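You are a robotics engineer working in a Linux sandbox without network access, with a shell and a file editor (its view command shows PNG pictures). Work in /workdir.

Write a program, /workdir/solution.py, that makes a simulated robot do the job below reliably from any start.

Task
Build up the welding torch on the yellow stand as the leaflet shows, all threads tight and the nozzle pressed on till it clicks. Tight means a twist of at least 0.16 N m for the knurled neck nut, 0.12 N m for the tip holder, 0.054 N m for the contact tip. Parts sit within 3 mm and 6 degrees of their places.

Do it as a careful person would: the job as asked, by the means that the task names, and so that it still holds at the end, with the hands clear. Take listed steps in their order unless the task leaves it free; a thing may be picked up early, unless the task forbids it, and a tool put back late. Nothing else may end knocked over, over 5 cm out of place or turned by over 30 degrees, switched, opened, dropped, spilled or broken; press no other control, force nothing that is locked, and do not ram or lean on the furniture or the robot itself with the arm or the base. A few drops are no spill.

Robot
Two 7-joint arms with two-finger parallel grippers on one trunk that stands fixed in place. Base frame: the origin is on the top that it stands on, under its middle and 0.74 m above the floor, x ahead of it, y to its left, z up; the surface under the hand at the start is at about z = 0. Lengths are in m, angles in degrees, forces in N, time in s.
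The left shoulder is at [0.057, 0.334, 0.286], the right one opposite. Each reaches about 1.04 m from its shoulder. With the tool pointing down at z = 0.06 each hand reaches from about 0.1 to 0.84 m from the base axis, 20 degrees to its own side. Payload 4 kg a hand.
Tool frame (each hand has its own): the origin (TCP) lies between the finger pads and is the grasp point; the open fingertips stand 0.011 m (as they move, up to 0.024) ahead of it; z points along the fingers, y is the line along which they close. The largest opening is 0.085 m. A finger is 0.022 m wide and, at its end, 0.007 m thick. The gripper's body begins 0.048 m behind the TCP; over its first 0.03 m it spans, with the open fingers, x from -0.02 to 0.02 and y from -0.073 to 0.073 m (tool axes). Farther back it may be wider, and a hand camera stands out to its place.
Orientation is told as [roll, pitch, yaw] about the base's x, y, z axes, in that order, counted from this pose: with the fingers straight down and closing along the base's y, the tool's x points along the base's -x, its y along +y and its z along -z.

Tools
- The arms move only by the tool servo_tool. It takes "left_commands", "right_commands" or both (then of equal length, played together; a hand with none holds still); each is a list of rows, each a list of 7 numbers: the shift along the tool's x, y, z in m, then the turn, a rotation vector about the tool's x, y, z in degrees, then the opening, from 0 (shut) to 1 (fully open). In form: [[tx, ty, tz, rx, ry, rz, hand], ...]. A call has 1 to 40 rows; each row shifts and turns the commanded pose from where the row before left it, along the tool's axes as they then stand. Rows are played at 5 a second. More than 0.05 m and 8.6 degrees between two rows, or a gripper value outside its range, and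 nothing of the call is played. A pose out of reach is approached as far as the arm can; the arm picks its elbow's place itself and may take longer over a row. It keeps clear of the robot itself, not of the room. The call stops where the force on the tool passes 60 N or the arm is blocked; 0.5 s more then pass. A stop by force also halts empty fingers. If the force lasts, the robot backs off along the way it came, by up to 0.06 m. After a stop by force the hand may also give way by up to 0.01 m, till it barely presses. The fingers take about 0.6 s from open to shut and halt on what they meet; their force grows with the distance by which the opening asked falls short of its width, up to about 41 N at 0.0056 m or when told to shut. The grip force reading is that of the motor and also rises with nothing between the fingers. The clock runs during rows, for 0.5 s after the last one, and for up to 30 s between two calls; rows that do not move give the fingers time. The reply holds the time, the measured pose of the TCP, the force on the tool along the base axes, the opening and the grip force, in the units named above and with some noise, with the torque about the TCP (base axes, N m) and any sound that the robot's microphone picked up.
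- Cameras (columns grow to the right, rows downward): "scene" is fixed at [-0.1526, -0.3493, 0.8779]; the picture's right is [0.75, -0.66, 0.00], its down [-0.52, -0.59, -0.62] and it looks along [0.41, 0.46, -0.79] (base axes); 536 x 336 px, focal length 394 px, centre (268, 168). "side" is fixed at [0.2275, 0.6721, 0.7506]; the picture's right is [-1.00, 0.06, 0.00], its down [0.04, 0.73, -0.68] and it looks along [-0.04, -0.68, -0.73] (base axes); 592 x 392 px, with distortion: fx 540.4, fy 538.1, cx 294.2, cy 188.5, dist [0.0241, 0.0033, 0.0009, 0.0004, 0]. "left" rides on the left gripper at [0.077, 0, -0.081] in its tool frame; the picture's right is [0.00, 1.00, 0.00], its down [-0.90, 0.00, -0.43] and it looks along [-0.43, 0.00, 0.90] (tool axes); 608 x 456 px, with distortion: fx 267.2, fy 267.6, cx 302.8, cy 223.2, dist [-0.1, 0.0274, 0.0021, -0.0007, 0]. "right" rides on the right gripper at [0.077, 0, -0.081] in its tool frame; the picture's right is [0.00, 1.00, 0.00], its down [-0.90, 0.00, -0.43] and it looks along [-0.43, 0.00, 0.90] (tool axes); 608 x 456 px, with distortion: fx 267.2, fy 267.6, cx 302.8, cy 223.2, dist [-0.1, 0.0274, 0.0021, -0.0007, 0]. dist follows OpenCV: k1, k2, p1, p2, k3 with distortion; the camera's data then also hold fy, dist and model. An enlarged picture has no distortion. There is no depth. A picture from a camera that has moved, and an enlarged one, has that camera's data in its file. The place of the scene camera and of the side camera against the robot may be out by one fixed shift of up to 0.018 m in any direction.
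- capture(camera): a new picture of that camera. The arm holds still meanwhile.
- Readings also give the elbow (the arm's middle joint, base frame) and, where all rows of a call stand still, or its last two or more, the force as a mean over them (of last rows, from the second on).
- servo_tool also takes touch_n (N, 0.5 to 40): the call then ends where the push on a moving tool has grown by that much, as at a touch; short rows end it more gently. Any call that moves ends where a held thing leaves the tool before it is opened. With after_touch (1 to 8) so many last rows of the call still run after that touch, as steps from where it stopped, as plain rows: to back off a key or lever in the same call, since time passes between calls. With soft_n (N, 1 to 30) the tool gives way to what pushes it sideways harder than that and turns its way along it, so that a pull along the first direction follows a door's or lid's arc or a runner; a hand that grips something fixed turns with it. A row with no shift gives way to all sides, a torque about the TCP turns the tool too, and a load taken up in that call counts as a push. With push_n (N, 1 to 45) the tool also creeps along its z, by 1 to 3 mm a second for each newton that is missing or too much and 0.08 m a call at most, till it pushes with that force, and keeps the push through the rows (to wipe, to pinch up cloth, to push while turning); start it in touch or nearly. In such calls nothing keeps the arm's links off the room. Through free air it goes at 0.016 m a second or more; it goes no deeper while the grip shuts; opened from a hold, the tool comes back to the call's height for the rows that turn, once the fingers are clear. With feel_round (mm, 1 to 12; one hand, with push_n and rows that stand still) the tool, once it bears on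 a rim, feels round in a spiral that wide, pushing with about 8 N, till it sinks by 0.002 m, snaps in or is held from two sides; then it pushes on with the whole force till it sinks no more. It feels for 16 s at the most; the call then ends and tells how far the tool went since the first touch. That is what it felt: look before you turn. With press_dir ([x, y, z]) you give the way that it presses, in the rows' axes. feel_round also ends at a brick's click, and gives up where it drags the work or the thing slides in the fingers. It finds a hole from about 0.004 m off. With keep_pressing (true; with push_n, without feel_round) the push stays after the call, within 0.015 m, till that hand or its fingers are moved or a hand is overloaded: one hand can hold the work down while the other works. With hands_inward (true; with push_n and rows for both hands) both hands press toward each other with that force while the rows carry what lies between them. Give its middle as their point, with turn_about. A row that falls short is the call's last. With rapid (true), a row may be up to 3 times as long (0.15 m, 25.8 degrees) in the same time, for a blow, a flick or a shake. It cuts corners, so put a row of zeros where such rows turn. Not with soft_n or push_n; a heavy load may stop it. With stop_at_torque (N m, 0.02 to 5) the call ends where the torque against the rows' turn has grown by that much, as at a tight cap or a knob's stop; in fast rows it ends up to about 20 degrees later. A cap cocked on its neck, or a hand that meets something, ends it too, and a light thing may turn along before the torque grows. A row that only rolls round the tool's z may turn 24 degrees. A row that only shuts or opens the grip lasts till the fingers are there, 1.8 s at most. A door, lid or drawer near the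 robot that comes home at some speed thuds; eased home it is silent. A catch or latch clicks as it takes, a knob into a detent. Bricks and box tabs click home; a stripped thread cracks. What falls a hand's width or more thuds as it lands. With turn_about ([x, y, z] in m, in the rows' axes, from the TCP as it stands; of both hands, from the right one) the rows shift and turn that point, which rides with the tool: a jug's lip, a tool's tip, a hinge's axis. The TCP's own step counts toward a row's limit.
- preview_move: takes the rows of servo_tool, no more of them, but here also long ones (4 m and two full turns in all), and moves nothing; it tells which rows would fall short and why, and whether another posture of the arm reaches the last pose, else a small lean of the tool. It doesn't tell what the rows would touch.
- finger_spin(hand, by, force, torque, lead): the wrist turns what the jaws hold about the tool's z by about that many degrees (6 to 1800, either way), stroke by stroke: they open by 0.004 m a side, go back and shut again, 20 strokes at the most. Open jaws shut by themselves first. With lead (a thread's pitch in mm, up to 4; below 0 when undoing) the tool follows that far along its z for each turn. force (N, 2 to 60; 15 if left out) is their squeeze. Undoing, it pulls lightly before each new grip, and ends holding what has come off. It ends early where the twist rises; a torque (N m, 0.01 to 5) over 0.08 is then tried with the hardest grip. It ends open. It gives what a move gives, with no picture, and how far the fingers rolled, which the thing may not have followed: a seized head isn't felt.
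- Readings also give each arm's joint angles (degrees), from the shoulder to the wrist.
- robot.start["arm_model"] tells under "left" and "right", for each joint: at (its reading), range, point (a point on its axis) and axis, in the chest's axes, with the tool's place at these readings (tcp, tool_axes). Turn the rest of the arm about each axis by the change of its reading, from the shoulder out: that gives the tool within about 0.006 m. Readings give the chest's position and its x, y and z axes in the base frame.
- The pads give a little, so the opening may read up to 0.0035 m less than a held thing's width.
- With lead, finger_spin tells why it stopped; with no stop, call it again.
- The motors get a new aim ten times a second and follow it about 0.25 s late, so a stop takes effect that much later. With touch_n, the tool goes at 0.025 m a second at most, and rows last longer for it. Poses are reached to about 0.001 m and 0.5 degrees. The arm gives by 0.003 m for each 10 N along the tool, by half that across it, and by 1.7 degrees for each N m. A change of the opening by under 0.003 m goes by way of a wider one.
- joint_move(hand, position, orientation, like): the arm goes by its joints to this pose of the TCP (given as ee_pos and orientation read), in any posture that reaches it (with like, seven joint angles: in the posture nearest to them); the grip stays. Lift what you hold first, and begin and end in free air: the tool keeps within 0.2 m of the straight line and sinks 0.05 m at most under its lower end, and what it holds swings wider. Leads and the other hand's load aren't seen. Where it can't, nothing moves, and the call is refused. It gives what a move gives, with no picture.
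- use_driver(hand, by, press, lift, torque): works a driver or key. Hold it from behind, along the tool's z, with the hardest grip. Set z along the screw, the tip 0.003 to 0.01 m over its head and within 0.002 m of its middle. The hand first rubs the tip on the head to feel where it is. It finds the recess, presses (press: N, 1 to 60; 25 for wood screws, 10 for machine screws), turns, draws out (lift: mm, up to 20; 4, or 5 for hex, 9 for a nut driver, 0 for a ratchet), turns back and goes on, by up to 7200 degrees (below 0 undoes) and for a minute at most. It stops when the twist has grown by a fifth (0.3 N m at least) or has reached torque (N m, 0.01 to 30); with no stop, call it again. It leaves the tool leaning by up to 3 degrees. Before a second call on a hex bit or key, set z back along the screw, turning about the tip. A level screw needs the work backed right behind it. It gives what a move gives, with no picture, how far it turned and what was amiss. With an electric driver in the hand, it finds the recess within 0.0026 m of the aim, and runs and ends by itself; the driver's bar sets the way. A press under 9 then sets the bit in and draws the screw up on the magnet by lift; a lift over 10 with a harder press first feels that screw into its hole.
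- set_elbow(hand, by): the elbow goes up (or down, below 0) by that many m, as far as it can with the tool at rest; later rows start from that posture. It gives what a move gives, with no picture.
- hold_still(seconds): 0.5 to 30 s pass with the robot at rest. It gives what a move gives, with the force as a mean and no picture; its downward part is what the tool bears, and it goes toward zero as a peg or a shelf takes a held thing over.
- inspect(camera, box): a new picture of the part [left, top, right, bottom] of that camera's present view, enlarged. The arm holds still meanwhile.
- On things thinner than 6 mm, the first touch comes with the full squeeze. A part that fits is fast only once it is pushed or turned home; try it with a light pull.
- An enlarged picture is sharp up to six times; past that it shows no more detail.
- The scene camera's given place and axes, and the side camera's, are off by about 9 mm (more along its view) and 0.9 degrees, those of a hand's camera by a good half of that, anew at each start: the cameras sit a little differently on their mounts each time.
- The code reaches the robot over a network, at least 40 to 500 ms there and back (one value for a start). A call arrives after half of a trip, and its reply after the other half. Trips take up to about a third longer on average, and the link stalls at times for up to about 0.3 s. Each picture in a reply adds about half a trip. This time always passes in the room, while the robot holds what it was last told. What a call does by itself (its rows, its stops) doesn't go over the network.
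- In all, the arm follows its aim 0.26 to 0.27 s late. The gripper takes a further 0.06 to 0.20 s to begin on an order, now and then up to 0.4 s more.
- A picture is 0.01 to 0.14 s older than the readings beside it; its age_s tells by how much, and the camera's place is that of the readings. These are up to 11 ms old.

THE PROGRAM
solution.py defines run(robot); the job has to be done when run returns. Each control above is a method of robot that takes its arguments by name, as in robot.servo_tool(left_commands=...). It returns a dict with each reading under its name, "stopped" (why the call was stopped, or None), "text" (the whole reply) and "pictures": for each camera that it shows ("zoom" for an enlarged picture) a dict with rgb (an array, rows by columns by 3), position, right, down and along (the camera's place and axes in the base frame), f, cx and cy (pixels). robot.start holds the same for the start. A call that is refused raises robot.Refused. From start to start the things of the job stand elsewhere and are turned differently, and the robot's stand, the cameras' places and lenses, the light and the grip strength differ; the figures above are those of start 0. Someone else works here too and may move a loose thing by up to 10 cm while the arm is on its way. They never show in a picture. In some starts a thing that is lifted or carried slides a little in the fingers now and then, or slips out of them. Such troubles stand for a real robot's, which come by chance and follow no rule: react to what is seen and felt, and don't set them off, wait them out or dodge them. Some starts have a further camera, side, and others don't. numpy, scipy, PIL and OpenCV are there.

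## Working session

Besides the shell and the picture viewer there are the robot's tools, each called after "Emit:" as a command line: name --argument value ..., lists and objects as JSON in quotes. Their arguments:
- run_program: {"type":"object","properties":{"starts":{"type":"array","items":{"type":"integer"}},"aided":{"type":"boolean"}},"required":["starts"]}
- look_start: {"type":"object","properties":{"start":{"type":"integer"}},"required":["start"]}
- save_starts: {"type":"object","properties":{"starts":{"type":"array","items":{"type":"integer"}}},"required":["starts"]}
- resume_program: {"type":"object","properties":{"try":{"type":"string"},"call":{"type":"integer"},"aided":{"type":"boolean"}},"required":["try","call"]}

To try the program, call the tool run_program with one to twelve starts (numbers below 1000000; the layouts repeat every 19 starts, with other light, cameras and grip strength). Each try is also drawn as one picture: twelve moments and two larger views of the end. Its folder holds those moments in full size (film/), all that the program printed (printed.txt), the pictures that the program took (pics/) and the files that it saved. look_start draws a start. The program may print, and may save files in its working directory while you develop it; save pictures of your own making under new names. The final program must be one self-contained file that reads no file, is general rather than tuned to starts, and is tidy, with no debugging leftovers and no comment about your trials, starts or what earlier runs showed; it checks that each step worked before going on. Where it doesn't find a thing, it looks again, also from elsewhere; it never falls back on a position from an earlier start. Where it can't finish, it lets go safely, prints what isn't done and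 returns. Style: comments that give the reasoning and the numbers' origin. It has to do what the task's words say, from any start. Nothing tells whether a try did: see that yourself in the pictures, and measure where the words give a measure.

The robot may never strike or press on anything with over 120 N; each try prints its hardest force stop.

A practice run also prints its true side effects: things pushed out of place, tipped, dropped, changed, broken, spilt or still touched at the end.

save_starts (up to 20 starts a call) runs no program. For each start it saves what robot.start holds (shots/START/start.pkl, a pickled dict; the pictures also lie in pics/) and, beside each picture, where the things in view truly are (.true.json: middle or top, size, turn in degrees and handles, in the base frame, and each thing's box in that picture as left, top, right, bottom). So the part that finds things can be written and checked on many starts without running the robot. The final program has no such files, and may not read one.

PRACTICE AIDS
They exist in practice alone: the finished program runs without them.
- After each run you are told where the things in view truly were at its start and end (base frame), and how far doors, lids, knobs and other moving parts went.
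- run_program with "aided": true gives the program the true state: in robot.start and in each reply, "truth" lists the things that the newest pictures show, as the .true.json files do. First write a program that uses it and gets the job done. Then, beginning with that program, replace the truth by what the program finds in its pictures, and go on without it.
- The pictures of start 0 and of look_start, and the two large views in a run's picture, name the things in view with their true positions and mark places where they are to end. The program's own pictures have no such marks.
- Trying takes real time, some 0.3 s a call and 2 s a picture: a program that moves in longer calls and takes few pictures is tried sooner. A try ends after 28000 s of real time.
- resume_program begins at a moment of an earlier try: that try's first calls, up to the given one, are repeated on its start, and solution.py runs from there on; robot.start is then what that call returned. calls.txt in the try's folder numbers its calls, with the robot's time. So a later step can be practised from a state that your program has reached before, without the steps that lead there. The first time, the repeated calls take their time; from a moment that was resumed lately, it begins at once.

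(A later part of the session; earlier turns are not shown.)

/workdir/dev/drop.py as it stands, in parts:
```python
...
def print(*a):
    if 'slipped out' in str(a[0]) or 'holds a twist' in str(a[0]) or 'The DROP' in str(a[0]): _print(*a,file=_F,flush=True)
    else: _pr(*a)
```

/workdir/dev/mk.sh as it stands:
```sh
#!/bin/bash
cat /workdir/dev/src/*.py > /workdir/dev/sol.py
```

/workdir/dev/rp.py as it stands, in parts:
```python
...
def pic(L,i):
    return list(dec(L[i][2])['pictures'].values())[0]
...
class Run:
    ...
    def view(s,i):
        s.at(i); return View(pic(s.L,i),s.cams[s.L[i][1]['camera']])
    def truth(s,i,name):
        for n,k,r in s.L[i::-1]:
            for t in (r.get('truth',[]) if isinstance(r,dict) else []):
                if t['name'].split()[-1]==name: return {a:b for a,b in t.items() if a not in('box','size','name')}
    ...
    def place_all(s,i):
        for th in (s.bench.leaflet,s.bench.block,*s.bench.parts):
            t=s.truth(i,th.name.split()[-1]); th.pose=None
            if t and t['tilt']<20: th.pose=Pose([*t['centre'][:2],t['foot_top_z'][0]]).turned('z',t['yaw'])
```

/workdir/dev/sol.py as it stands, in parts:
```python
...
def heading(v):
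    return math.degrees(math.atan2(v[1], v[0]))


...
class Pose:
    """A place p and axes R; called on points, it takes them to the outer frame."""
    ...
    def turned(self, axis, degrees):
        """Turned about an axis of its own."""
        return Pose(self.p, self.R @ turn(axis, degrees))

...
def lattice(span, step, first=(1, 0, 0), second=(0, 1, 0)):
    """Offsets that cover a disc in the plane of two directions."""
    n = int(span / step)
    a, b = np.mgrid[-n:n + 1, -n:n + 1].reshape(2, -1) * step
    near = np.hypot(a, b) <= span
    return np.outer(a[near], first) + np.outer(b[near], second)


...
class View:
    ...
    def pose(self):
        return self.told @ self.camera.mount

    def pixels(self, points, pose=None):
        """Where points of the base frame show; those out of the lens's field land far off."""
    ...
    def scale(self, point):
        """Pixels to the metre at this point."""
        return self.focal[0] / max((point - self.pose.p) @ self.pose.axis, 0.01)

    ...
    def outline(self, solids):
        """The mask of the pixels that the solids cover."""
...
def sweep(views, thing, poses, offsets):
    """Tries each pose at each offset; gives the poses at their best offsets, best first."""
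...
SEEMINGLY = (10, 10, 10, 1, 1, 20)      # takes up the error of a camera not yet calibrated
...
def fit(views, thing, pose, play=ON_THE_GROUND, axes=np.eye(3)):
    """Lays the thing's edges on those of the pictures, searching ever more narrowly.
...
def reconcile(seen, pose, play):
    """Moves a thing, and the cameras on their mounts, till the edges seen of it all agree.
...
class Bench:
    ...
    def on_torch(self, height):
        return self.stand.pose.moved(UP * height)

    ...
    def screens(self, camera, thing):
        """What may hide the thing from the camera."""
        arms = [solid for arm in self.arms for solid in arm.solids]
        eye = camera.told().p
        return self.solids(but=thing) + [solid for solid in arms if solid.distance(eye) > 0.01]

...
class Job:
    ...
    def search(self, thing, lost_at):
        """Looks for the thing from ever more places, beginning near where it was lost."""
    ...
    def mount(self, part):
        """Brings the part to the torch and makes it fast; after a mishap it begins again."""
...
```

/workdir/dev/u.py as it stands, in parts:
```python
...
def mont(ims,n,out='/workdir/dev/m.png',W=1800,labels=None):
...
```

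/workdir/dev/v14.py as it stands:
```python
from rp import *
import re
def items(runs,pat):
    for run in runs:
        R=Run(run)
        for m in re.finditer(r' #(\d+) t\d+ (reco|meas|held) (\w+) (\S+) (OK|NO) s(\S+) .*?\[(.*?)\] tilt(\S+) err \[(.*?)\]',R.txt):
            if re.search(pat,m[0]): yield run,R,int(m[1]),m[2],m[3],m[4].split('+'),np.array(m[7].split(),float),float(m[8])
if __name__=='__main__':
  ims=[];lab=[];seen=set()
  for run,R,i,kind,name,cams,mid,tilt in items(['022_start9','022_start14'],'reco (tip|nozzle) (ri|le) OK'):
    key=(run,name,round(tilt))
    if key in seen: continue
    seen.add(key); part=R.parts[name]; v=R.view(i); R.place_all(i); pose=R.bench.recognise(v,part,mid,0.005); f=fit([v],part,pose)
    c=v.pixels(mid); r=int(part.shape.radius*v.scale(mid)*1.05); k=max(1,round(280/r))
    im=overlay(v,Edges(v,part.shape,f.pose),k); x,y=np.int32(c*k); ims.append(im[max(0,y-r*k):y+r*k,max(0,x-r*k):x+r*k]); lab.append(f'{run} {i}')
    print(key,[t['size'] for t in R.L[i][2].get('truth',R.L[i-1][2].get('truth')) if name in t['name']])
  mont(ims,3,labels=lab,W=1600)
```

```bash
cd /workdir/dev; sed -n 331,700p src/80_job*; cat wrap.py drop.py
```

```text
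        """Brings a hand over the part, for a grip that suits the first possible of the places."""
        sure = part in self.bench.torch()
        for _ in range(5):
            if choice := plan_pick(self.rooms(), part, places, self.shunned):
                arm, tool, opening, place = choice
                self.tried, grip = [(arm, tool.R)], part.pose.inv() @ tool
                self.travel(arm, tool.moved(UP * clearance(part)))
                # A last look from there, since somebody may have moved it meanwhile.
                if part not in self.bench.torch() and self.look_round(arm, part):
                    if tool := self.same_grip(arm, part, grip, opening):
                        return arm, tool, opening, place
                    continue
                if sure:
                    return choice
            elif sure and not (self.clear_round(part) or self.shift_block(part) or self.roll_out(part)):
                raise Trouble("no hand can get at it")
            sure = self.look_again(part)
        raise Trouble("it does not stay where it was seen")

    def clear_round(self, part):
        """Puts one of the waiting parts farther off, if it is near enough to hinder the hand."""
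        gaps = {other: other.solid.distance(part.middle) for other in self.undone if other.pose}
        for other in sorted(gaps, key=gaps.get):
            if (other is not part and gaps[other] < 0.08
                    and plan_pick(self.rooms(), other, [self.bench_place(other, 0)], [])):
                self.move(other)
                return True
        return False

    def shift_block(self, part):
        """Moves the block 3 cm away from a part that is against it; once only, as 5 cm is the limit."""
        block = self.bench.block
        if self.block_shifted or not block.pose or block.solid.gap(part.solid, 0.03) > 0.02:
            return False
        way, opening = unit((block.middle - part.middle) * (1, 1, 0)) * 0.03, 2 * block.shape.high[1] + GAPE
        if not (choice := plan_shift(self.rooms(but=block), block, way)):
            return False
        arm, tool = choice
        self.travel(arm, tool.moved(UP * clearance(block)))
        arm.go([tool], WARY, opening, touch_n=4)
        arm.set_fingers(0)
        self.block_shifted, block.pose = True, block.pose.moved(way)
        arm.follow([tool.moved(UP * 2 * MM), tool.moved(way + UP * 2 * MM), tool.moved(way)], FEELING)
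        arm.set_fingers(opening)
        arm.rise(clearance(block))
        return True

    def roll_out(self, part):
        """Rolls a part that lies against something away from it, under the shut fingertips.

        It goes half as far as they do, so it stays under their 22 mm for a stroke of 18 mm.
        """
        choice = 45 < slope(part.pose.axis) < 135 and plan_roll(self.rooms(but=part), part, 0.018)
        if not choice:
            return False
        arm, start, end = choice
        self.travel(arm, start.moved(UP * clearance(part)))
        arm.go([start.moved(UP * 5 * MM)], WARY, opening=0, touch_n=4)
        arm.follow([start.moved(-UP * 6 * MM)], FEELING, touch_n=2.5)
        pressed = arm.tool.moved(-UP * 1.5 * MM)
        arm.follow([pressed, pressed.moved(end.p - start.p)], FEELING)
        arm.rise(clearance(part))
        arm.set_fingers(WIDEST)
        return True

    def same_grip(self, arm, part, grip, opening):
        """The tool's pose for that grip, if the hand is still over it and has a free way down."""
        alike = [roll for roll in range(360) if not part.plug or abs(wrap(roll, 180)) < 12]
        tool = max((part.pose.turned("z", roll) @ grip for roll in alike),
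                   key=lambda each: np.sum(each.R * arm.tool.R))
        if arm.is_at(tool.moved(UP * clearance(part)), 0.02, 30):
            return cheapest([Room(arm, self.bench).visit(tool, opening, clearance(part))])[1]
        return None

    def take(self, arm, part, tool, opening):
        self.handled = part
        arm.go([tool.moved(UP * clearance(part)), tool.moved(UP * 3 * MM)], WARY, opening, touch_n=4)
        arm.go([tool], FEELING, touch_n=4)
        arm.set_fingers(0)
        if not arm.holds(part.band):
            raise Trouble(f"the fingers closed to {arm.width / MM:.0f} mm, which is not its width")
        # Closing has laid it along the pads, midway between them.
        held = arm.tool.inv() @ part.pose
        R = rotation(np.cross(held.axis, unit(held.axis * (1, 0, 1)))) @ held.R
        arm.load = Solid(part.shape, Pose(held(part.waist) * (1, 0, 1) - R @ part.waist, R))
        lift = self.torch_place(part).lift if part in self.bench.torch() else clearance(part)
        part.pose, part.wound = None, 0
        arm.rise(lift)
        if not arm.holds(part.band):   # it has slid to a thinner stretch, and hangs that much lower
            self.bench.measure_held(arm, part)

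    def carry(self, arm, part, place):
        """Carries the part to above the place; gives the pose that it will have there, or None."""
        def trial(tool):
            yield from room.visit(tool, part.band.width + GAPE, place.lift)
            yield 3 * max(0, 0.5 - self.bench.second_sight(arm, tool.moved(UP * place.lift)))
            return tool

        room, grip = Room(arm, self.bench), arm.load.pose.inv()
        roll = 0 if part.plug else 90 - heading(grip.R[:, 1])
        for short in (0, place.slack):
            tools = [(pose.turned("z", roll) @ grip).moved(UP * short) for pose in place.poses]
            if tool := cheapest(map(trial, tools))[1]:
                self.travel(arm, tool.moved(UP * place.lift))
                return (tool @ arm.load.pose).moved(-UP * short)
        return None

    def aim(self, arm, part, place, knocked=False):
        """Carries the part there and measures it in the fingers, in which it may have slid."""
        goal = self.carry(arm, part, place)
        for _ in range(3):
            if goal:
                measured_at = arm.tool
                self.bench.measure_held(arm, part, knocked)
                goal = self.carry(arm, part, place)
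                if arm.is_at(measured_at):
                    break
        return goal

    def release(self, arm, part, lift):
        part.pose, arm.load = arm.tool @ arm.load.pose, None
        arm.set_fingers(part.band.width + GAPE)
        arm.rise(lift)

    def set_down(self, arm, part, places):
        for place in places:
            if goal := self.aim(arm, part, place):
                tool = goal @ arm.load.pose.inv()
                if not arm.follow([tool.moved(UP * place.slack)], WARY, touch_n=4):
                    arm.follow([tool.moved(-UP * 3 * MM)], FEELING, touch_n=2.5)
                self.release(arm, part, place.lift)
                return
        raise Trouble(f"there is no place to set the {part.name} down")

    def set_on(self, arm, part, torch):
        for count, knocked in ((7, False), (17, True)):
            goal = self.aim(arm, part, torch, knocked)
            if not goal:
                raise Trouble("it has slid too far in the fingers")
            start = arm.tool
            if feel_down(arm, part, goal, pecks(part, count)):
                if part.snaps:   # over the first ridge, which takes about 8 N and then holds it straight
                    arm.push(11)
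                self.release(arm, part, torch.lift)
                self.find_on_torch(part)
                if not self.is_on(part):
                    raise Trouble("it did not stay in its place")
                return
            # Back to the axis before going up, so as to drag nothing along.
            arm.follow([start.moved(UP * (arm.tool.p[2] + 2 * MM - start.p[2])), start], WARY)
        raise Trouble("it catches on its way down")

    def let_go(self):
        """Gets the hands empty and clear, wherever a mishap has left them."""
        part = self.handled
        for arm in self.arms:
            if not arm.load and arm.opening == 0:
                arm.set_fingers(max(arm.width, part.band.width) + GAPE)
            if arm.tool.p[2] < 0.3:
                arm.rise(min(Room(arm, self.bench).headroom(arm.tool), 0.3 - arm.tool.p[2]))
            if arm.load:
                tilts = (0, *part.tilts, slope((arm.tool @ arm.load.pose).axis))
                self.set_down(arm, part, [self.bench_place(part, tilt) for tilt in tilts])

    # ------------------------------------------------------------ making fast

    def fasten(self, part):
        """Screws or presses the part home, and checks in pictures that it is still there."""
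        part.pose = Pose(self.bench.stand.pose.p, part.pose.R).upright(min(part.pose.p[2], part.rest))
        if part.pitch:
            self.screw(part)
        else:
            self.press(part)
        self.find_on_torch(part)
        if not self.is_on(part):
            raise Trouble("it is not in its place")
        if part.pitch and part.wound < part.thread / 2 and part.pose.p[2] > part.seat + 2.5 * MM:
            raise Trouble("it has come tight above its seat")

    def screw(self, part):
        """Turns the part clockwise, stroke by stroke, till the wrist reads the twist asked for."""
        def height(wound):
            return max(part.rest - wound * part.pitch / 360, part.seat)

        def tools(angles, holding):
            """The tool's poses at those angles along the arc; holding, it follows the thread."""
            return [start.upright(height(part.wound + holding * (a - along))).turned("z", -a) @ grip
                    for a in angles]

        start = part.pose = part.pose.upright(height(part.wound))
        band, lift = part.flats or part.band, self.torch_place(part).lift + part.shape.high[2]
        choice = plan_strokes(self.rooms(), part, lift)
        if not choice:
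            raise Trouble("no hand has room to turn it")
        arm, first, arc = choice
        grip, along, twists = start.inv() @ first, 0, []
        self.travel(arm, first.moved(UP * lift))
        arm.go([first.moved(UP * 3 * MM)], WARY, band.width + GAPE, touch_n=4)
        while not is_tight(twists, part.torque):
            if part.wound > part.thread + 1500:
                part.wound = part.thread
                raise Trouble("it turns without coming tight")
            if along > arc - 4:
                back = (along + 5) % 60 - 5 if part.flats else 0
                arm.go(tools(np.r_[along:back:-8, back], False), opening=band.width + GAPE)
                along = back
            if arm.opening:
                arm.mind_elbow()
                arm.go(tools([along], False))
                arm.set_fingers(0)
            if not arm.holds(band):
                raise Trouble("it is no longer between the fingers")
            if twists:
                # Something resists: on by small steps, with a reading at rest after each.
                enough = twists[-1] > part.torque + 3 * TORQUE_NOISE
                stopped = arm.follow([] if enough else tools([along + 3], True))
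            else:
                # The seat is hard and a stop comes late, so the last third of a turn is slow.
                brisk = min(arc - along, part.thread - 120 - part.wound)
                span, pace = (brisk, 8) if brisk > 8 else (min(arc - along, 95), 2.5)
                angles = along + np.linspace(0, span, math.ceil(span / pace) + 1)[1:]
                stopped = arm.follow(tools(angles, True), stop_at_torque=0.1)
            gain = (heading(first.R[:, 1]) - heading(arm.tool.R[:, 1]) - along + 20) % 360 - 20
            part.wound, along = part.wound + gain, along + gain
            part.pose = start.upright(height(part.wound)).turned("z", -along)
            twists.append(arm.twist(start.p))
            # A stop eases the hand, so five steps follow it before the thread counts as free.
            if not stopped and len(twists) not in range(2, 6) and np.mean(twists[-3:]) < 2 * TORQUE_NOISE:
                twists = []
        print(f"The {part.name} holds a twist of {np.mean(twists[-3:]):.2f} N m.")
        arm.go(tools(np.r_[along:0:-8, 0], False), opening=band.width + GAPE)
        arm.rise(lift)

    def press(self, part):
        """Presses on the part's rim with the fingertips; it clicks home at about 15 N."""
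        opening, lift = 0.01, 0.03
        top = part.pose.moved(UP * (part.shape.high[2] + fingertips(opening) + 0.006))

        def trial(room, yaw):
            tool = yield from room.visit(top.turned("z", yaw) @ Pose(R=FINGERS_DOWN), opening, lift)
            return room.arm, tool

        choice = cheapest(trial(room, yaw) for room in self.rooms() for yaw in range(0, 360, 15))[1]
        if not choice:
            raise Trouble("no hand has room to press it")
        arm, tool = choice
        self.travel(arm, tool.moved(UP * lift))
        arm.go([tool], WARY, opening=opening, touch_n=4)
        arm.follow([tool.moved(-UP * 0.05)], FEELING, touch_n=28)
        # It may have clicked already as it was set on; then its height tells.
        home = "snap" in arm.heard or part.pose.p[2] + 0.006 + arm.tool.p[2] - tool.p[2] < part.seat + 1.5 * MM
        arm.rise(lift + 0.02)
        arm.set_fingers(WIDEST)
        if not home:
            raise Trouble("it did not click")


def run(robot):
    job = Job(robot)
    try:
        job.build()
        print("The torch is built up.")
    except (Trouble, robot.Refused) as trouble:
        print(f"Giving up: {trouble}. Not done:", ", ".join(part.name for part in job.undone))
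    if job.bench.stand.pose:   # till that is found, the arms stay drawn in
        try:
            if job.undone:
                job.let_go()
            job.park()
        except (Trouble, robot.Refused) as trouble:
            print(f"The hands are not clear: {trouble}.")


# ======== DEV WRAPPER (not part of the final program)
import pickle as _pk, time as _tm, traceback as _tb
np.set_printoptions(precision=4,suppress=True,linewidth=170)
_F=open('log.txt','w'); _print=print; _T0=_tm.time(); _CAP=6000
def print(*a):
    _print(*a,file=_F,flush=True)
    if str(a[0]).startswith(('The ','Giv','real')) and not a[0].endswith('is on.'): _print(*a)
_TRUTH={}; _LOG=[]; _T=[0]
class _Rec:
    def __init__(s,robot):
        s.robot=robot; s.start=robot.start; s.Refused=robot.Refused; s.note('start',{},robot.start)
    def note(s,name,k,r):
        for t in r.get('truth',[]): _TRUTH[t['name']]=t
        _T[0]=r.get('time',_T[0])
        r=dict(r); r['pictures']={c:{**p,'rgb':cv2.imencode('.png',np.ascontiguousarray(p['rgb']))[1]} for c,p in r.get('pictures',{}).items()}
        _LOG.append((name,k,r))
    def __getattr__(s,name):
        def call(**k):
            assert _tm.time()-_T0<_CAP,'dev time cap'
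            try: r=getattr(s.robot,name)(**k)
            except s.robot.Refused as e:
                print('   REFUSED',name,e); _LOG.append((name,k,str(e))); raise
            s.note(name,k,r)
            extra=[l for l in r['text'].split('\n') if not l.startswith(('left_','right_','chest','time')) and 'joints allow' not in l]
            if name not in('capture','inspect') and (extra or name=='set_elbow'):
                h=k.get('hand') or ('left' if 'left_commands' in k else 'right')
                print(f'   #{len(_LOG)-1} t{_T[0]:.0f}',name[:5],h[0],r[h+'_ee_pos'],'F',r[h+'_wrist_force'],'T',r[h+'_torque'],'w',r[h+'_width'],' '.join(extra).replace('the force on the tool changed by as much as was asked','TOUCH').split('; the comm')[0].replace('stopped in ','').replace(' (right hand)','').replace(' (left hand)','')[:90])
            return r
        return call
_fit=fit; _FITS=[]
def fit(views,thing,*a,**k):
    f=_fit(views,thing,*a,**k); _FITS.append(f); f.views=views; return f
def _trace(cls,name):
    old=getattr(cls,name)
    def new(self,*a,**k):
        del _FITS[:]; t=_tm.process_time(); r=old(self,*a,**k); thing=next(x for x in a if isinstance(x,Thing))
        fs=sorted(_FITS,key=lambda f:-f.merit); tr=_TRUTH.get(thing.name)
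        if fs:
            P=(a[0].tool@a[0].load.pose) if name=='measure_held' else r; f=min(fs,key=lambda f:norm(f.pose.p-P.p)) if P else fs[0]; ok=P and norm(f.pose.p-P.p)<1e-6; f=f if ok else fs[0]; m=f.pose(thing.shape.middle); alt=[g.merit for g in fs if abs(slope(g.pose.axis)-slope(f.pose.axis))>30]
            print(f' #{len(_LOG)-1} t{_T[0]:.0f} {name.replace("measure_held","held")[:4]} {thing.name.split()[-1]}','+'.join(v.camera.name[:2] for v in f.views),'OK' if ok else 'NO',f's{f.support:.2f} sh{f.share:.2f} c{f.tint:.2f} alt{max(alt,default=0):.2f}',m,f'tilt{slope(f.pose.axis):.1f}',
                  f"err {np.round((m-tr['centre'])*1e3,1)} T{tr['tilt']}" if tr else '',f'{_tm.process_time()-t:.1f}s')
            _HOOK(name,thing,f,r)
        return r
    setattr(cls,name,new)
_HOOK=lambda *a:None
_trace(Bench,'recognise'); _trace(Bench,'measure_held'); _trace(Bench,'measure_on_torch')
def _lean(part,tool):
    g=part.pose.inv()@tool; return round(np.degrees(np.arctan2(g.R[2,0],-g.R[2,2])))
_pp,_ps=plan_pick,plan_strokes
def plan_pick(rooms,part,*a):
    c=_pp(rooms,part,*a); print('PLAN',part.name,f'{c[0].name} lean {_lean(part,c[1])} {c[1].p} q {inverse(c[0].shoulder,c[1]).round()}' if c else 'NONE'); return c
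def plan_strokes(rooms,part,*a):
    c=_ps(rooms,part,*a); print('STROKES',f'{c[0].name} lean {_lean(part,c[1])} z {c[1].p[2]:.4f} arc {c[2]}' if c else 'NONE'); return c
_cal=Job.calibrate
def _cal2(self):
    _cal(self); print('CAL',self.bench.stand.pose.p,round(heading(self.bench.stand.pose.R[:,0]),2),*[f'\n    {c.name} {np.round(c.mount.p*1e3,1)} {np.round(np.degrees(rotvec(c.mount.R)),2)}' for c in self.bench.cameras])
Job.calibrate=_cal2
_run=run
def run(robot):
    t=_tm.time()
    try: _run(_Rec(robot))
    except Exception as e: _tb.print_exc(file=_F); _print('EXC',repr(e))
    finally:
        _pk.dump(_LOG,open('rec.pkl','wb')); print(f'real {_tm.time()-t:.0f} cpu {_tm.process_time():.0f} sim {_T[0]} calls {len(_LOG)}')

# ======== DEV: lets go of parts on the way, to exercise the recovery
_JOB=[]; _ji=Job.__init__
def _ji2(self,robot):
    _ji(self,robot); _JOB.append(self); global _RNG,_DROP
    _RNG=np.random.default_rng(int(abs(robot.start['left_ee_pos'][0])*1e4+abs(robot.start['right_ee_pos'][1])*1e7)+_SEED)
    _DROP={p.name:_RNG.choice(['rise','way','way']) for p in self.bench.parts if _RNG.random()<_P}
Job.__init__=_ji2
_SEED=0; _P=0.65
_ga=_Rec.__getattr__
def _ga2(s,name):
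    call=_ga(s,name)
    if name!='servo_tool': return call
    def new(**k):
        job=_JOB[0]; arm=job.arms['right_commands' in k]; key=arm.name+'_commands'; rows=k[key]; mode=_DROP.get(job.handled.name)
        if arm.load and mode and len(k)==1 and (mode=='rise' or _tb.extract_stack()[-4].name=='travel'):
            del _DROP[job.handled.name]; n=int(_RNG.integers(min(3,len(rows)-2),len(rows)-1)); w=(arm.width+0.004)/WIDEST
            k[key]=(rows[:n]+[r[:6]+[w] for r in rows[n:n+2]])[:37]+[[0]*6+[w],[0]*7,[0]*7]
            r=call(**k); print('The DROP',job.handled.name,mode,r[arm.name+'_ee_pos']); return r
        return call(**k)
    return new
_Rec.__getattr__=_ga2
_pr=print
def print(*a):
    if 'slipped out' in str(a[0]) or 'holds a twist' in str(a[0]) or 'The DROP' in str(a[0]): _print(*a,file=_F,flush=True)
    else: _pr(*a)
```

```bash
cd /workdir/dev; cp -r src src_bak_2300; sed -i 's/_CAP=6000/_CAP=2600/' wrap.py; cat rp.py; echo ------; cat v26.py; echo ------; cat v27.py; ls /workdir; ls /workdir/runs* | tail -30
```

```text
"""Helpers to read a recorded run."""
from u import *
def load(run):
    L=pickle.load(open(f'/workdir/runs/{run}/rec.pkl','rb'))
    return L
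def dec(r):
    r=dict(r); r['pictures']={c:{**p,'rgb':cv2.imdecode(p['rgb'],1)} for c,p in r.get('pictures',{}).items()}; return r
def pic(L,i):
    return list(dec(L[i][2])['pictures'].values())[0]
import re,sol
from sol import *
class Run:
    def __init__(s,name):
        s.L=load(name); s.start=dec(s.L[0][2]); s.txt=''.join(open(f).read() for f in glob.glob(f'/workdir/runs/{name}/[lp]*.txt'))
        s.arms={n:Arm(s,n) for n in('left','right')}; s.bench=Bench(s,list(s.arms.values())); s.cams={c.name:c for c in s.bench.cameras}
        num=lambda t:np.array([float(x) for x in t.split()])
        m=re.search(r'CAL \[(.*?)\] (\S+)',s.txt)
        if m: s.bench.stand.pose=Pose(num(m[1])).turned('z',float(m[2]))
        for n,a,b in re.findall(r'\n    (left|right|scene|side) \[(.*?)\] \[(.*?)\]',s.txt):
            s.cams[n].mount=Pose(num(a)*MM,rotation(np.radians(num(b)))); s.cams[n].calibrated=True
        s.parts={p.name.split()[-1]:p for p in s.bench.parts}
    def at(s,i):
        for n,k,r in s.L[:i+1]:
            if isinstance(r,dict) and 'left_ee_pos' in r:
                last=r
        for a in s.arms.values(): a.read(last)
    def view(s,i):
        s.at(i); return View(pic(s.L,i),s.cams[s.L[i][1]['camera']])
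    def truth(s,i,name):
        for n,k,r in s.L[i::-1]:
            for t in (r.get('truth',[]) if isinstance(r,dict) else []):
                if t['name'].split()[-1]==name: return {a:b for a,b in t.items() if a not in('box','size','name')}
    def calls(s,a,b):
        for i in range(a,b):
            n,k,r=s.L[i]; h=k.get('hand') or ('left' if 'left_commands' in k else 'right')
            print(i,n[:7],{x[:7]:(y if 'commands' not in x else len(y)) for x,y in k.items() if x not in('position','orientation','like')},*([r['time'],r[h+'_ee_pos'],r[h+'_orientation'],r[h+'_wrist_force'],r[h+'_torque'],r[h+'_width'],r['stopped'] and r['stopped'][:30],r.get('heard','')] if isinstance(r,dict) and 'left_ee_pos' in r else []))
    def place_all(s,i):
        for th in (s.bench.leaflet,s.bench.block,*s.bench.parts):
            t=s.truth(i,th.name.split()[-1]); th.pose=None
            if t and t['tilt']<20: th.pose=Pose([*t['centre'][:2],t['foot_top_z'][0]]).turned('z',t['yaw'])
------
"""error of the fixed cameras at working height, for several ways to calibrate"""
from v14 import *
import os,sys
runs=sorted(os.path.basename(os.path.dirname(p)) for p in glob.glob('/workdir/runs/%s*/rec.pkl'%sys.argv[1]))
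def scr(R,v,th): v.screens=[s for s in R.bench.screens(v.camera,th) if v.outline([s]).any()]; return v
for run in runs:
    its=list(items([run],r'meas (holder|diffuser|tip) \S+ OK'))
    if not its: continue
    R=its[0][1]; B=R.bench
    for cam in B.fixed:
        if not cam.calibrated: continue
        tests=[]
        for _,_,i,kind,name,cams,mid,tilt in its:
            if cam.name[:2] in cams:
                j=i-len(cams)+1+cams.index(cam.name[:2]); v=R.view(j); R.place_all(i); part=R.parts[name]; t=R.truth(i,name)
                if abs(t['foot_top_z'][0]-part.seat)<0.0006 and t['tilt']<1: tests.append((scr(R,v,part),part,B.on_torch(part.seat).turned('z',t['yaw']-heading(B.stand.pose.R[:,0]))))
        if not tests: continue
        def err():
            es=[]
            for v,part,P in tests[:3]:
                g=sweep([v],part,[P],lattice(0.005,0.0005,v.pose.R[:,0],v.pose.R[:,1]))[0]; f=fit([v],part,g,(3,3,3,0,0,5)); es.append((v.pixels(f.pose.p)-v.pixels(P.p))/v.scale(P.p)*1e3)
            return np.median(es,0).round(1)
        caps=[int(re.search(r'CAL.*? #(\d+) t',R.txt,re.S)[1])]
        i=[i for i,(n,k,r) in enumerate(R.L[:60]) if n=='inspect' and k['camera']==cam.name and i<caps[-1]][-1]
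        v=R.view(i); R.place_all(i); scr(R,v,B.stand); out=[err()]
        for k in range(2):
            f=fit([v],B.stand,B.stand.pose,(5,5,5,2,2,2)); _,miss=reconcile(f.seen,B.stand.pose,np.zeros(6)); out.append(err())
        old=sol.MOUNT_PLAY; sol.MOUNT_PLAY=(8,8,12,1,1,1)
        for k in range(2):
            cam.calibrated=False; f=fit([v],B.stand,B.stand.pose,(5,5,5,2,2,2)); _,miss=reconcile(f.seen,B.stand.pose,np.zeros(6))
        out.append(err()); sol.MOUNT_PLAY=old
        print(run[1:3],run[9:],cam.name,len(tests),*out,f'sh{f.share:.2f} s{f.support:.2f} miss {miss*1e3:.2f}',(cam.mount.p*1e3).round())
------
from fake import *
import collections
for p in make_parts():
    d=collections.defaultdict(list)
    for c,g in grips(p,p.band): d[round(np.degrees(np.arctan2(g.R[2,0],-g.R[2,2])))].append(c)
    print(p.name,{k:len(v) for k,v in d.items() if abs(k)>=60})
    for tilt in (0,*p.tilts):
        rest=tipped(p.shape,tilt,1)[0]; ok=collections.defaultdict(lambda:-99)
        for c,g in grips(p,p.band):
            for roll in (0,180):
                T=rest.turned('z',roll)@g
                if T.axis[2]>0.1: continue
                gaps=[T(s.corners)[:,2].min()-n for s,n in zip(hand_shapes(p.band.width+GAPE),NEEDED)]
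                k=round(np.degrees(np.arctan2(g.R[2,0],-g.R[2,2]))); ok[k]=max(ok[k],min(gaps)*1e3)
        print('   tilt',tilt,{k:round(v) for k,v in ok.items() if v>0})
dev
pics
runs
shots
solution.py
start0
022_start0
022_start14
022_start2
022_start3
022_start5
022_start9
023_start5
024_start0
024_start10
024_start12
024_start3
024_start5
024_start8
025_start10
026_start10
027_start10
028_start1
028_start2
028_start4
028_start6
028_start7
028_start9
029_start41
029_start49
029_start51
029_start52
029_start53
029_start54
029_start55
029_start56
```

```bash
cd /workdir/dev; export OMP_NUM_THREADS=1 OPENBLAS_NUM_THREADS=1; cat v14.py | head -30; cat > v29.py <<'E'
"""fixed-camera calibration from scratch: variants"""
from v14 import *
import os,sys
runs=sorted(os.path.basename(os.path.dirname(p)) for a in sys.argv[1:] for p in glob.glob('/workdir/runs/%s*/rec.pkl'%a))
def scr(R,v,th): v.screens=[s for s in R.bench.screens(v.camera,th) if v.outline([s]).any()]; return v
for run in runs:
    its=list(items([run],r'meas (holder|diffuser|tip) \S+ OK'))
    if not its: continue
    R=its[0][1]; B=R.bench; stand=B.stand
    for cam in B.fixed:
        if not cam.calibrated: continue
        tests=[]
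        for _,_,i,kind,name,cams,mid,tilt in its:
            if cam.name[:2] in cams:
                j=i-len(cams)+1+cams.index(cam.name[:2]); v=R.view(j); R.place_all(i); part=R.parts[name]; t=R.truth(i,name)
                if abs(t['foot_top_z'][0]-part.seat)<0.0006 and t['tilt']<1: tests.append((scr(R,v,part),part,B.on_torch(part.seat).turned('z',t['yaw']-heading(B.stand.pose.R[:,0]))))
        if not tests: continue
        def err():
            es=[]
            for v,part,P in tests[:3]:
                g=sweep([v],part,[P],lattice(0.006,0.0005,v.pose.R[:,0],v.pose.R[:,1]))[0]; f=fit([v],part,g,(3,3,3,0,0,5)); es.append((v.pixels(f.pose.p)-v.pixels(P.p))/v.scale(P.p)*1e3)
            return round(norm(np.median(es,0)),1)
        caps=[int(re.search(r'CAL.*? #(\d+) t',R.txt,re.S)[1])]
        i=[i for i,(n,k,r) in enumerate(R.L[:60]) if n=='inspect' and k['camera']==cam.name and i<caps[-1]][-1]
        v=R.view(i); R.place_all(i)
        for th in (B.block,*B.parts): th.pose=None
        scr(R,v,stand); out=[err()]
        for play,seem in (((4,4,4,.6,.6,.6),SEEMINGLY),((12,12,12,.9,.9,.9),SEEMINGLY),((12,12,12,.9,.9,.9),(10,10,10,2,2,20))):
            sol.MOUNT_PLAY=play; cam.mount,cam.calibrated=Pose(),False; o=[]
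            for k in range(3):
                guess=sweep([v],stand,[stand.pose],lattice(0.06,stand.grain))[0] if k==0 else stand.pose
                f=fit([v],stand,fit([v],stand,guess,seem).pose,seem); _,miss=reconcile(f.seen,stand.pose,np.zeros(6)); o.append(err())
            out.append(o)
        print(run[1:3],run[9:],cam.name,len(tests),*[np.array(o) for o in out],f'sh{f.share:.2f} s{f.support:.2f} miss {miss*1e3:.2f}',(cam.mount.p*1e3).round(),flush=True)
E
./mk.sh; (python v29.py 022 024 > /tmp/a.txt 2>&1 & python v29.py 028 029 > /tmp/b.txt 2>&1; wait); cat /tmp/a.txt /tmp/b.txt
```

```text
from rp import *
import re
def items(runs,pat):
    for run in runs:
        R=Run(run)
        for m in re.finditer(r' #(\d+) t\d+ (reco|meas|held) (\w+) (\S+) (OK|NO) s(\S+) .*?\[(.*?)\] tilt(\S+) err \[(.*?)\]',R.txt):
            if re.search(pat,m[0]): yield run,R,int(m[1]),m[2],m[3],m[4].split('+'),np.array(m[7].split(),float),float(m[8])
if __name__=='__main__':
  ims=[];lab=[];seen=set()
  for run,R,i,kind,name,cams,mid,tilt in items(['022_start9','022_start14'],'reco (tip|nozzle) (ri|le) OK'):
    key=(run,name,round(tilt))
    if key in seen: continue
    seen.add(key); part=R.parts[name]; v=R.view(i); R.place_all(i); pose=R.bench.recognise(v,part,mid,0.005); f=fit([v],part,pose)
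    c=v.pixels(mid); r=int(part.shape.radius*v.scale(mid)*1.05); k=max(1,round(280/r))
    im=overlay(v,Edges(v,part.shape,f.pose),k); x,y=np.int32(c*k); ims.append(im[max(0,y-r*k):y+r*k,max(0,x-r*k):x+r*k]); lab.append(f'{run} {i}')
    print(key,[t['size'] for t in R.L[i][2].get('truth',R.L[i-1][2].get('truth')) if name in t['name']])
  mont(ims,3,labels=lab,W=1600)
22 0 scene 2 0.3 [0.2 0.1 0.1] [0.2 0.1 0. ] [0.2 0.  0. ] sh0.96 s0.69 miss 0.22 [-2. 18. -2.]
22 2 scene 1 0.6 [0.6 0.6 0.6] [0.6 0.6 0.6] [0.6 0.6 0.6] sh1.00 s0.65 miss 0.30 [14. 11.  7.]
22 3 side 2 0.2 [0.2 0.1 0.1] [0.2 0.1 0.2] [0.1 0.1 0.1] sh1.00 s0.73 miss 0.28 [-2.  5.  0.]
22 5 scene 2 0.4 [0.3 0.3 0.3] [0.3 0.3 0.3] [0.3 0.3 0.3] sh1.00 s0.63 miss 0.21 [ 6. 18. 17.]
24 0 scene 3 0.2 [0.2 0.2 0.2] [0.2 0.2 0.2] [0.2 0.2 0.2] sh0.97 s0.69 miss 0.22 [-3. 18. -2.]
24 10 scene 2 0.6 [0.6 0.5 0.6] [0.6 0.6 0.6] [0.6 0.6 0.6] sh1.00 s0.63 miss 0.18 [ 4. 15. -1.]
24 12 scene 3 0.2 [0.2 0.2 0.2] [0.2 0.2 0.2] [0.2 0.2 0.2] sh1.00 s0.66 miss 0.28 [ 2. 15. -2.]
24 3 side 5 0.7 [0.6 0.6 0.7] [0.6 0.6 0.6] [0.6 0.6 0.7] sh1.00 s0.73 miss 0.28 [-2.  5.  0.]
24 5 scene 2 0.2 [0.2 0.3 0.3] [0.2 0.2 0.3] [0.2 0.3 0.2] sh1.00 s0.63 miss 0.19 [ 2. 18. 17.]
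24 8 scene 1 0.7 [0.7 0.7 0.7] [0.7 0.7 0.7] [0.7 0.7 0.7] sh1.00 s0.64 miss 0.19 [-6.  6.  6.]
28 1 scene 1 5.9 [5.8 2.3 5.9] [5.9 2.4 5.6] [5.8 4.5 6.4] sh0.19 s0.84 miss 0.24 [  4. -97. -18.]
28 1 side 2 0.6 [0.6 0.6 0.6] [0.6 0.6 0.6] [0.6 0.6 0.6] sh1.00 s0.64 miss 0.18 [-4. 15.  9.]
28 2 scene 1 0.4 [0.4 0.4 0.4] [0.4 0.4 0.4] [0.4 0.4 0.4] sh1.00 s0.65 miss 0.32 [13. 10.  7.]
28 4 scene 1 0.4 [0.3 0.5 0.5] [0.3 0.5 0.4] [0.3 0.5 0.5] sh0.96 s0.61 miss 0.22 [ 12.  14. -12.]
28 4 side 2 0.2 [0.2 0.1 0.1] [0.1 0.1 0.1] [0.1 0.1 0.1] sh1.00 s0.73 miss 0.22 [ 4. 11. 24.]
28 6 side 3 0.4 [0.3 0.3 0.3] [0.3 0.3 0.3] [0.3 0.3 0.3] sh1.00 s0.68 miss 0.27 [-5. 16.  6.]
28 7 side 3 0.6 [0.7 0.7 0.7] [0.7 0.8 0.8] [0.7 0.7 0.7] sh1.00 s0.64 miss 0.17 [-3. 10.  7.]
28 9 scene 2 0.6 [0.6 0.5 0.5] [0.6 0.6 0.5] [0.6 0.5 0.5] sh1.00 s0.62 miss 0.22 [ -2.  21. -14.]
29 49 scene 2 0.5 [0.5 0.5 0.5] [0.5 0.5 0.5] [0.5 0.5 0.5] sh1.00 s0.69 miss 0.25 [ 4. 24. -4.]
29 52 side 1 0.3 [0.4 0.4 0.4] [0.4 0.4 0.4] [0.4 0.4 0.4] sh1.00 s0.67 miss 0.22 [ 1. 15. -1.]
29 53 scene 10 3.4 [0.6 0.9 0.9] [0.6 0.9 0.9] [3.4 0.7 0.8] sh0.94 s0.63 miss 0.20 [ 8. 32.  8.]
29 56 scene 2 0.1 [0.1 0.1 0.1] [0.1 0.1 0.1] [0.1 0.1 0.1] sh1.00 s0.65 miss 0.27 [ 12.  10. -10.]
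```

```bash
cd /workdir/dev; export OMP_NUM_THREADS=1 OPENBLAS_NUM_THREADS=1; cat u.py | head -40; cat > v30.py <<'E'
from rp import *
ims=[];lab=[]
for run in ('028_start1','024_start3','029_start41'):
    R=Run(run); c=int(re.search(r'CAL.*? #(\d+) t',R.txt,re.S)[1])
    for i,(n,k,r) in enumerate(R.L[:c]):
        if n in('inspect','capture') and k['camera']=='scene': last=i; 
    idx=[i for i,(n,k,r) in enumerate(R.L[:c]) if n in('inspect','capture') and k['camera']=='scene']
    ins=[i for i in idx if R.L[i][0]=='inspect'][-1]
    for i in (idx[0],ins): ims.append(pic(R.L,i)['rgb']); lab.append(f'{run} {i}')
    ims.append(R.start['pictures']['scene']['rgb']); lab.append('start')
    print(run,list(R.start['pictures']),re.search(r'CAL.*?\n #',R.txt,re.S)[0])
mont(ims,3,labels=lab,W=1600)
E
python v30.py
```

```text
import pickle,numpy as np,cv2,json,glob
from PIL import Image
np.set_printoptions(precision=4,suppress=True,linewidth=170)
def mont(ims,n,out='/workdir/dev/m.png',W=1800,labels=None):
    w=max(i.shape[1] for i in ims);h=max(i.shape[0] for i in ims)
    M=np.zeros((h*((len(ims)+n-1)//n),w*n,3),np.uint8)
    for k,i in enumerate(ims):
        i=np.ascontiguousarray(i).copy()
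        if i.ndim==2: i=np.dstack([i]*3)
        if labels: cv2.putText(i,str(labels[k]),(3,int(14*max(1,w*n/W))),0,0.5*max(1,w*n/W),(255,255,0),1,cv2.LINE_AA)
        M[k//n*h:k//n*h+i.shape[0],k%n*w:k%n*w+i.shape[1]]=i
    if M.shape[1]>W: M=cv2.resize(M,None,fx=W/M.shape[1],fy=W/M.shape[1],interpolation=cv2.INTER_AREA)
    Image.fromarray(M).save(out)
def loadpic(f):
    d=json.load(open(f[:-4]+'.json')); d={k:(np.array(v) if isinstance(v,list) else v) for k,v in d.items()}
    d['rgb']=np.array(Image.open(f).convert('RGB')); return d
def overlay(view,edges,k=1,col=(0,255,255)):
    im=cv2.resize(view.rgb,None,fx=k,fy=k,interpolation=cv2.INTER_CUBIC) if k!=1 else view.rgb.copy()
    for e in (edges if isinstance(edges,list) else [edges]):
        for u,v in (e.at+0.5)*k-0.5:
            if 0<=u<im.shape[1]-1 and 0<=v<im.shape[0]-1: im[int(round(v)),int(round(u))]=col
    return im
028_start1 ['scene', 'right', 'left', 'side'] CAL [ 0.2399 -0.09    0.    ] -90.08 
    left [ 2.2  4.4 -3.6] [0.05 0.19 0.3 ] 
    right [ 3.   2.4 -1.3] [ 0.03  0.19 -0.23] 
    scene [14.7 -6.2  3. ] [-0.1  -0.17  0.36] 
    side [-3.3 15.1  9. ] [ 0.79  0.37 -0.42]
 #
024_start3 ['scene', 'right', 'left', 'side'] CAL [ 0.1898 -0.1402  0.    ] -89.96 
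    left [-1.1  1.7 -3.4] [0.31 0.45 0.54] 
    right [-2.   0.2  2. ] [ 0.11  0.38 -0.41] 
    side [-1.8  4.6  0.3] [ 0.14  0.41 -0.47]
 #
029_start41 ['scene', 'right', 'left', 'side'] CAL [ 0.19 -0.14  0.  ] -90.05 
    left [-1.3  0.3 -5.7] [-0.66 -0.16 -0.17] 
    right [ -6.1   1.3 -10.7] [0.66 0.31 0.45] 
    scene [ -3.2  -8.9 -16.4] [-1.18 -0.27 -0.63]
 #
```

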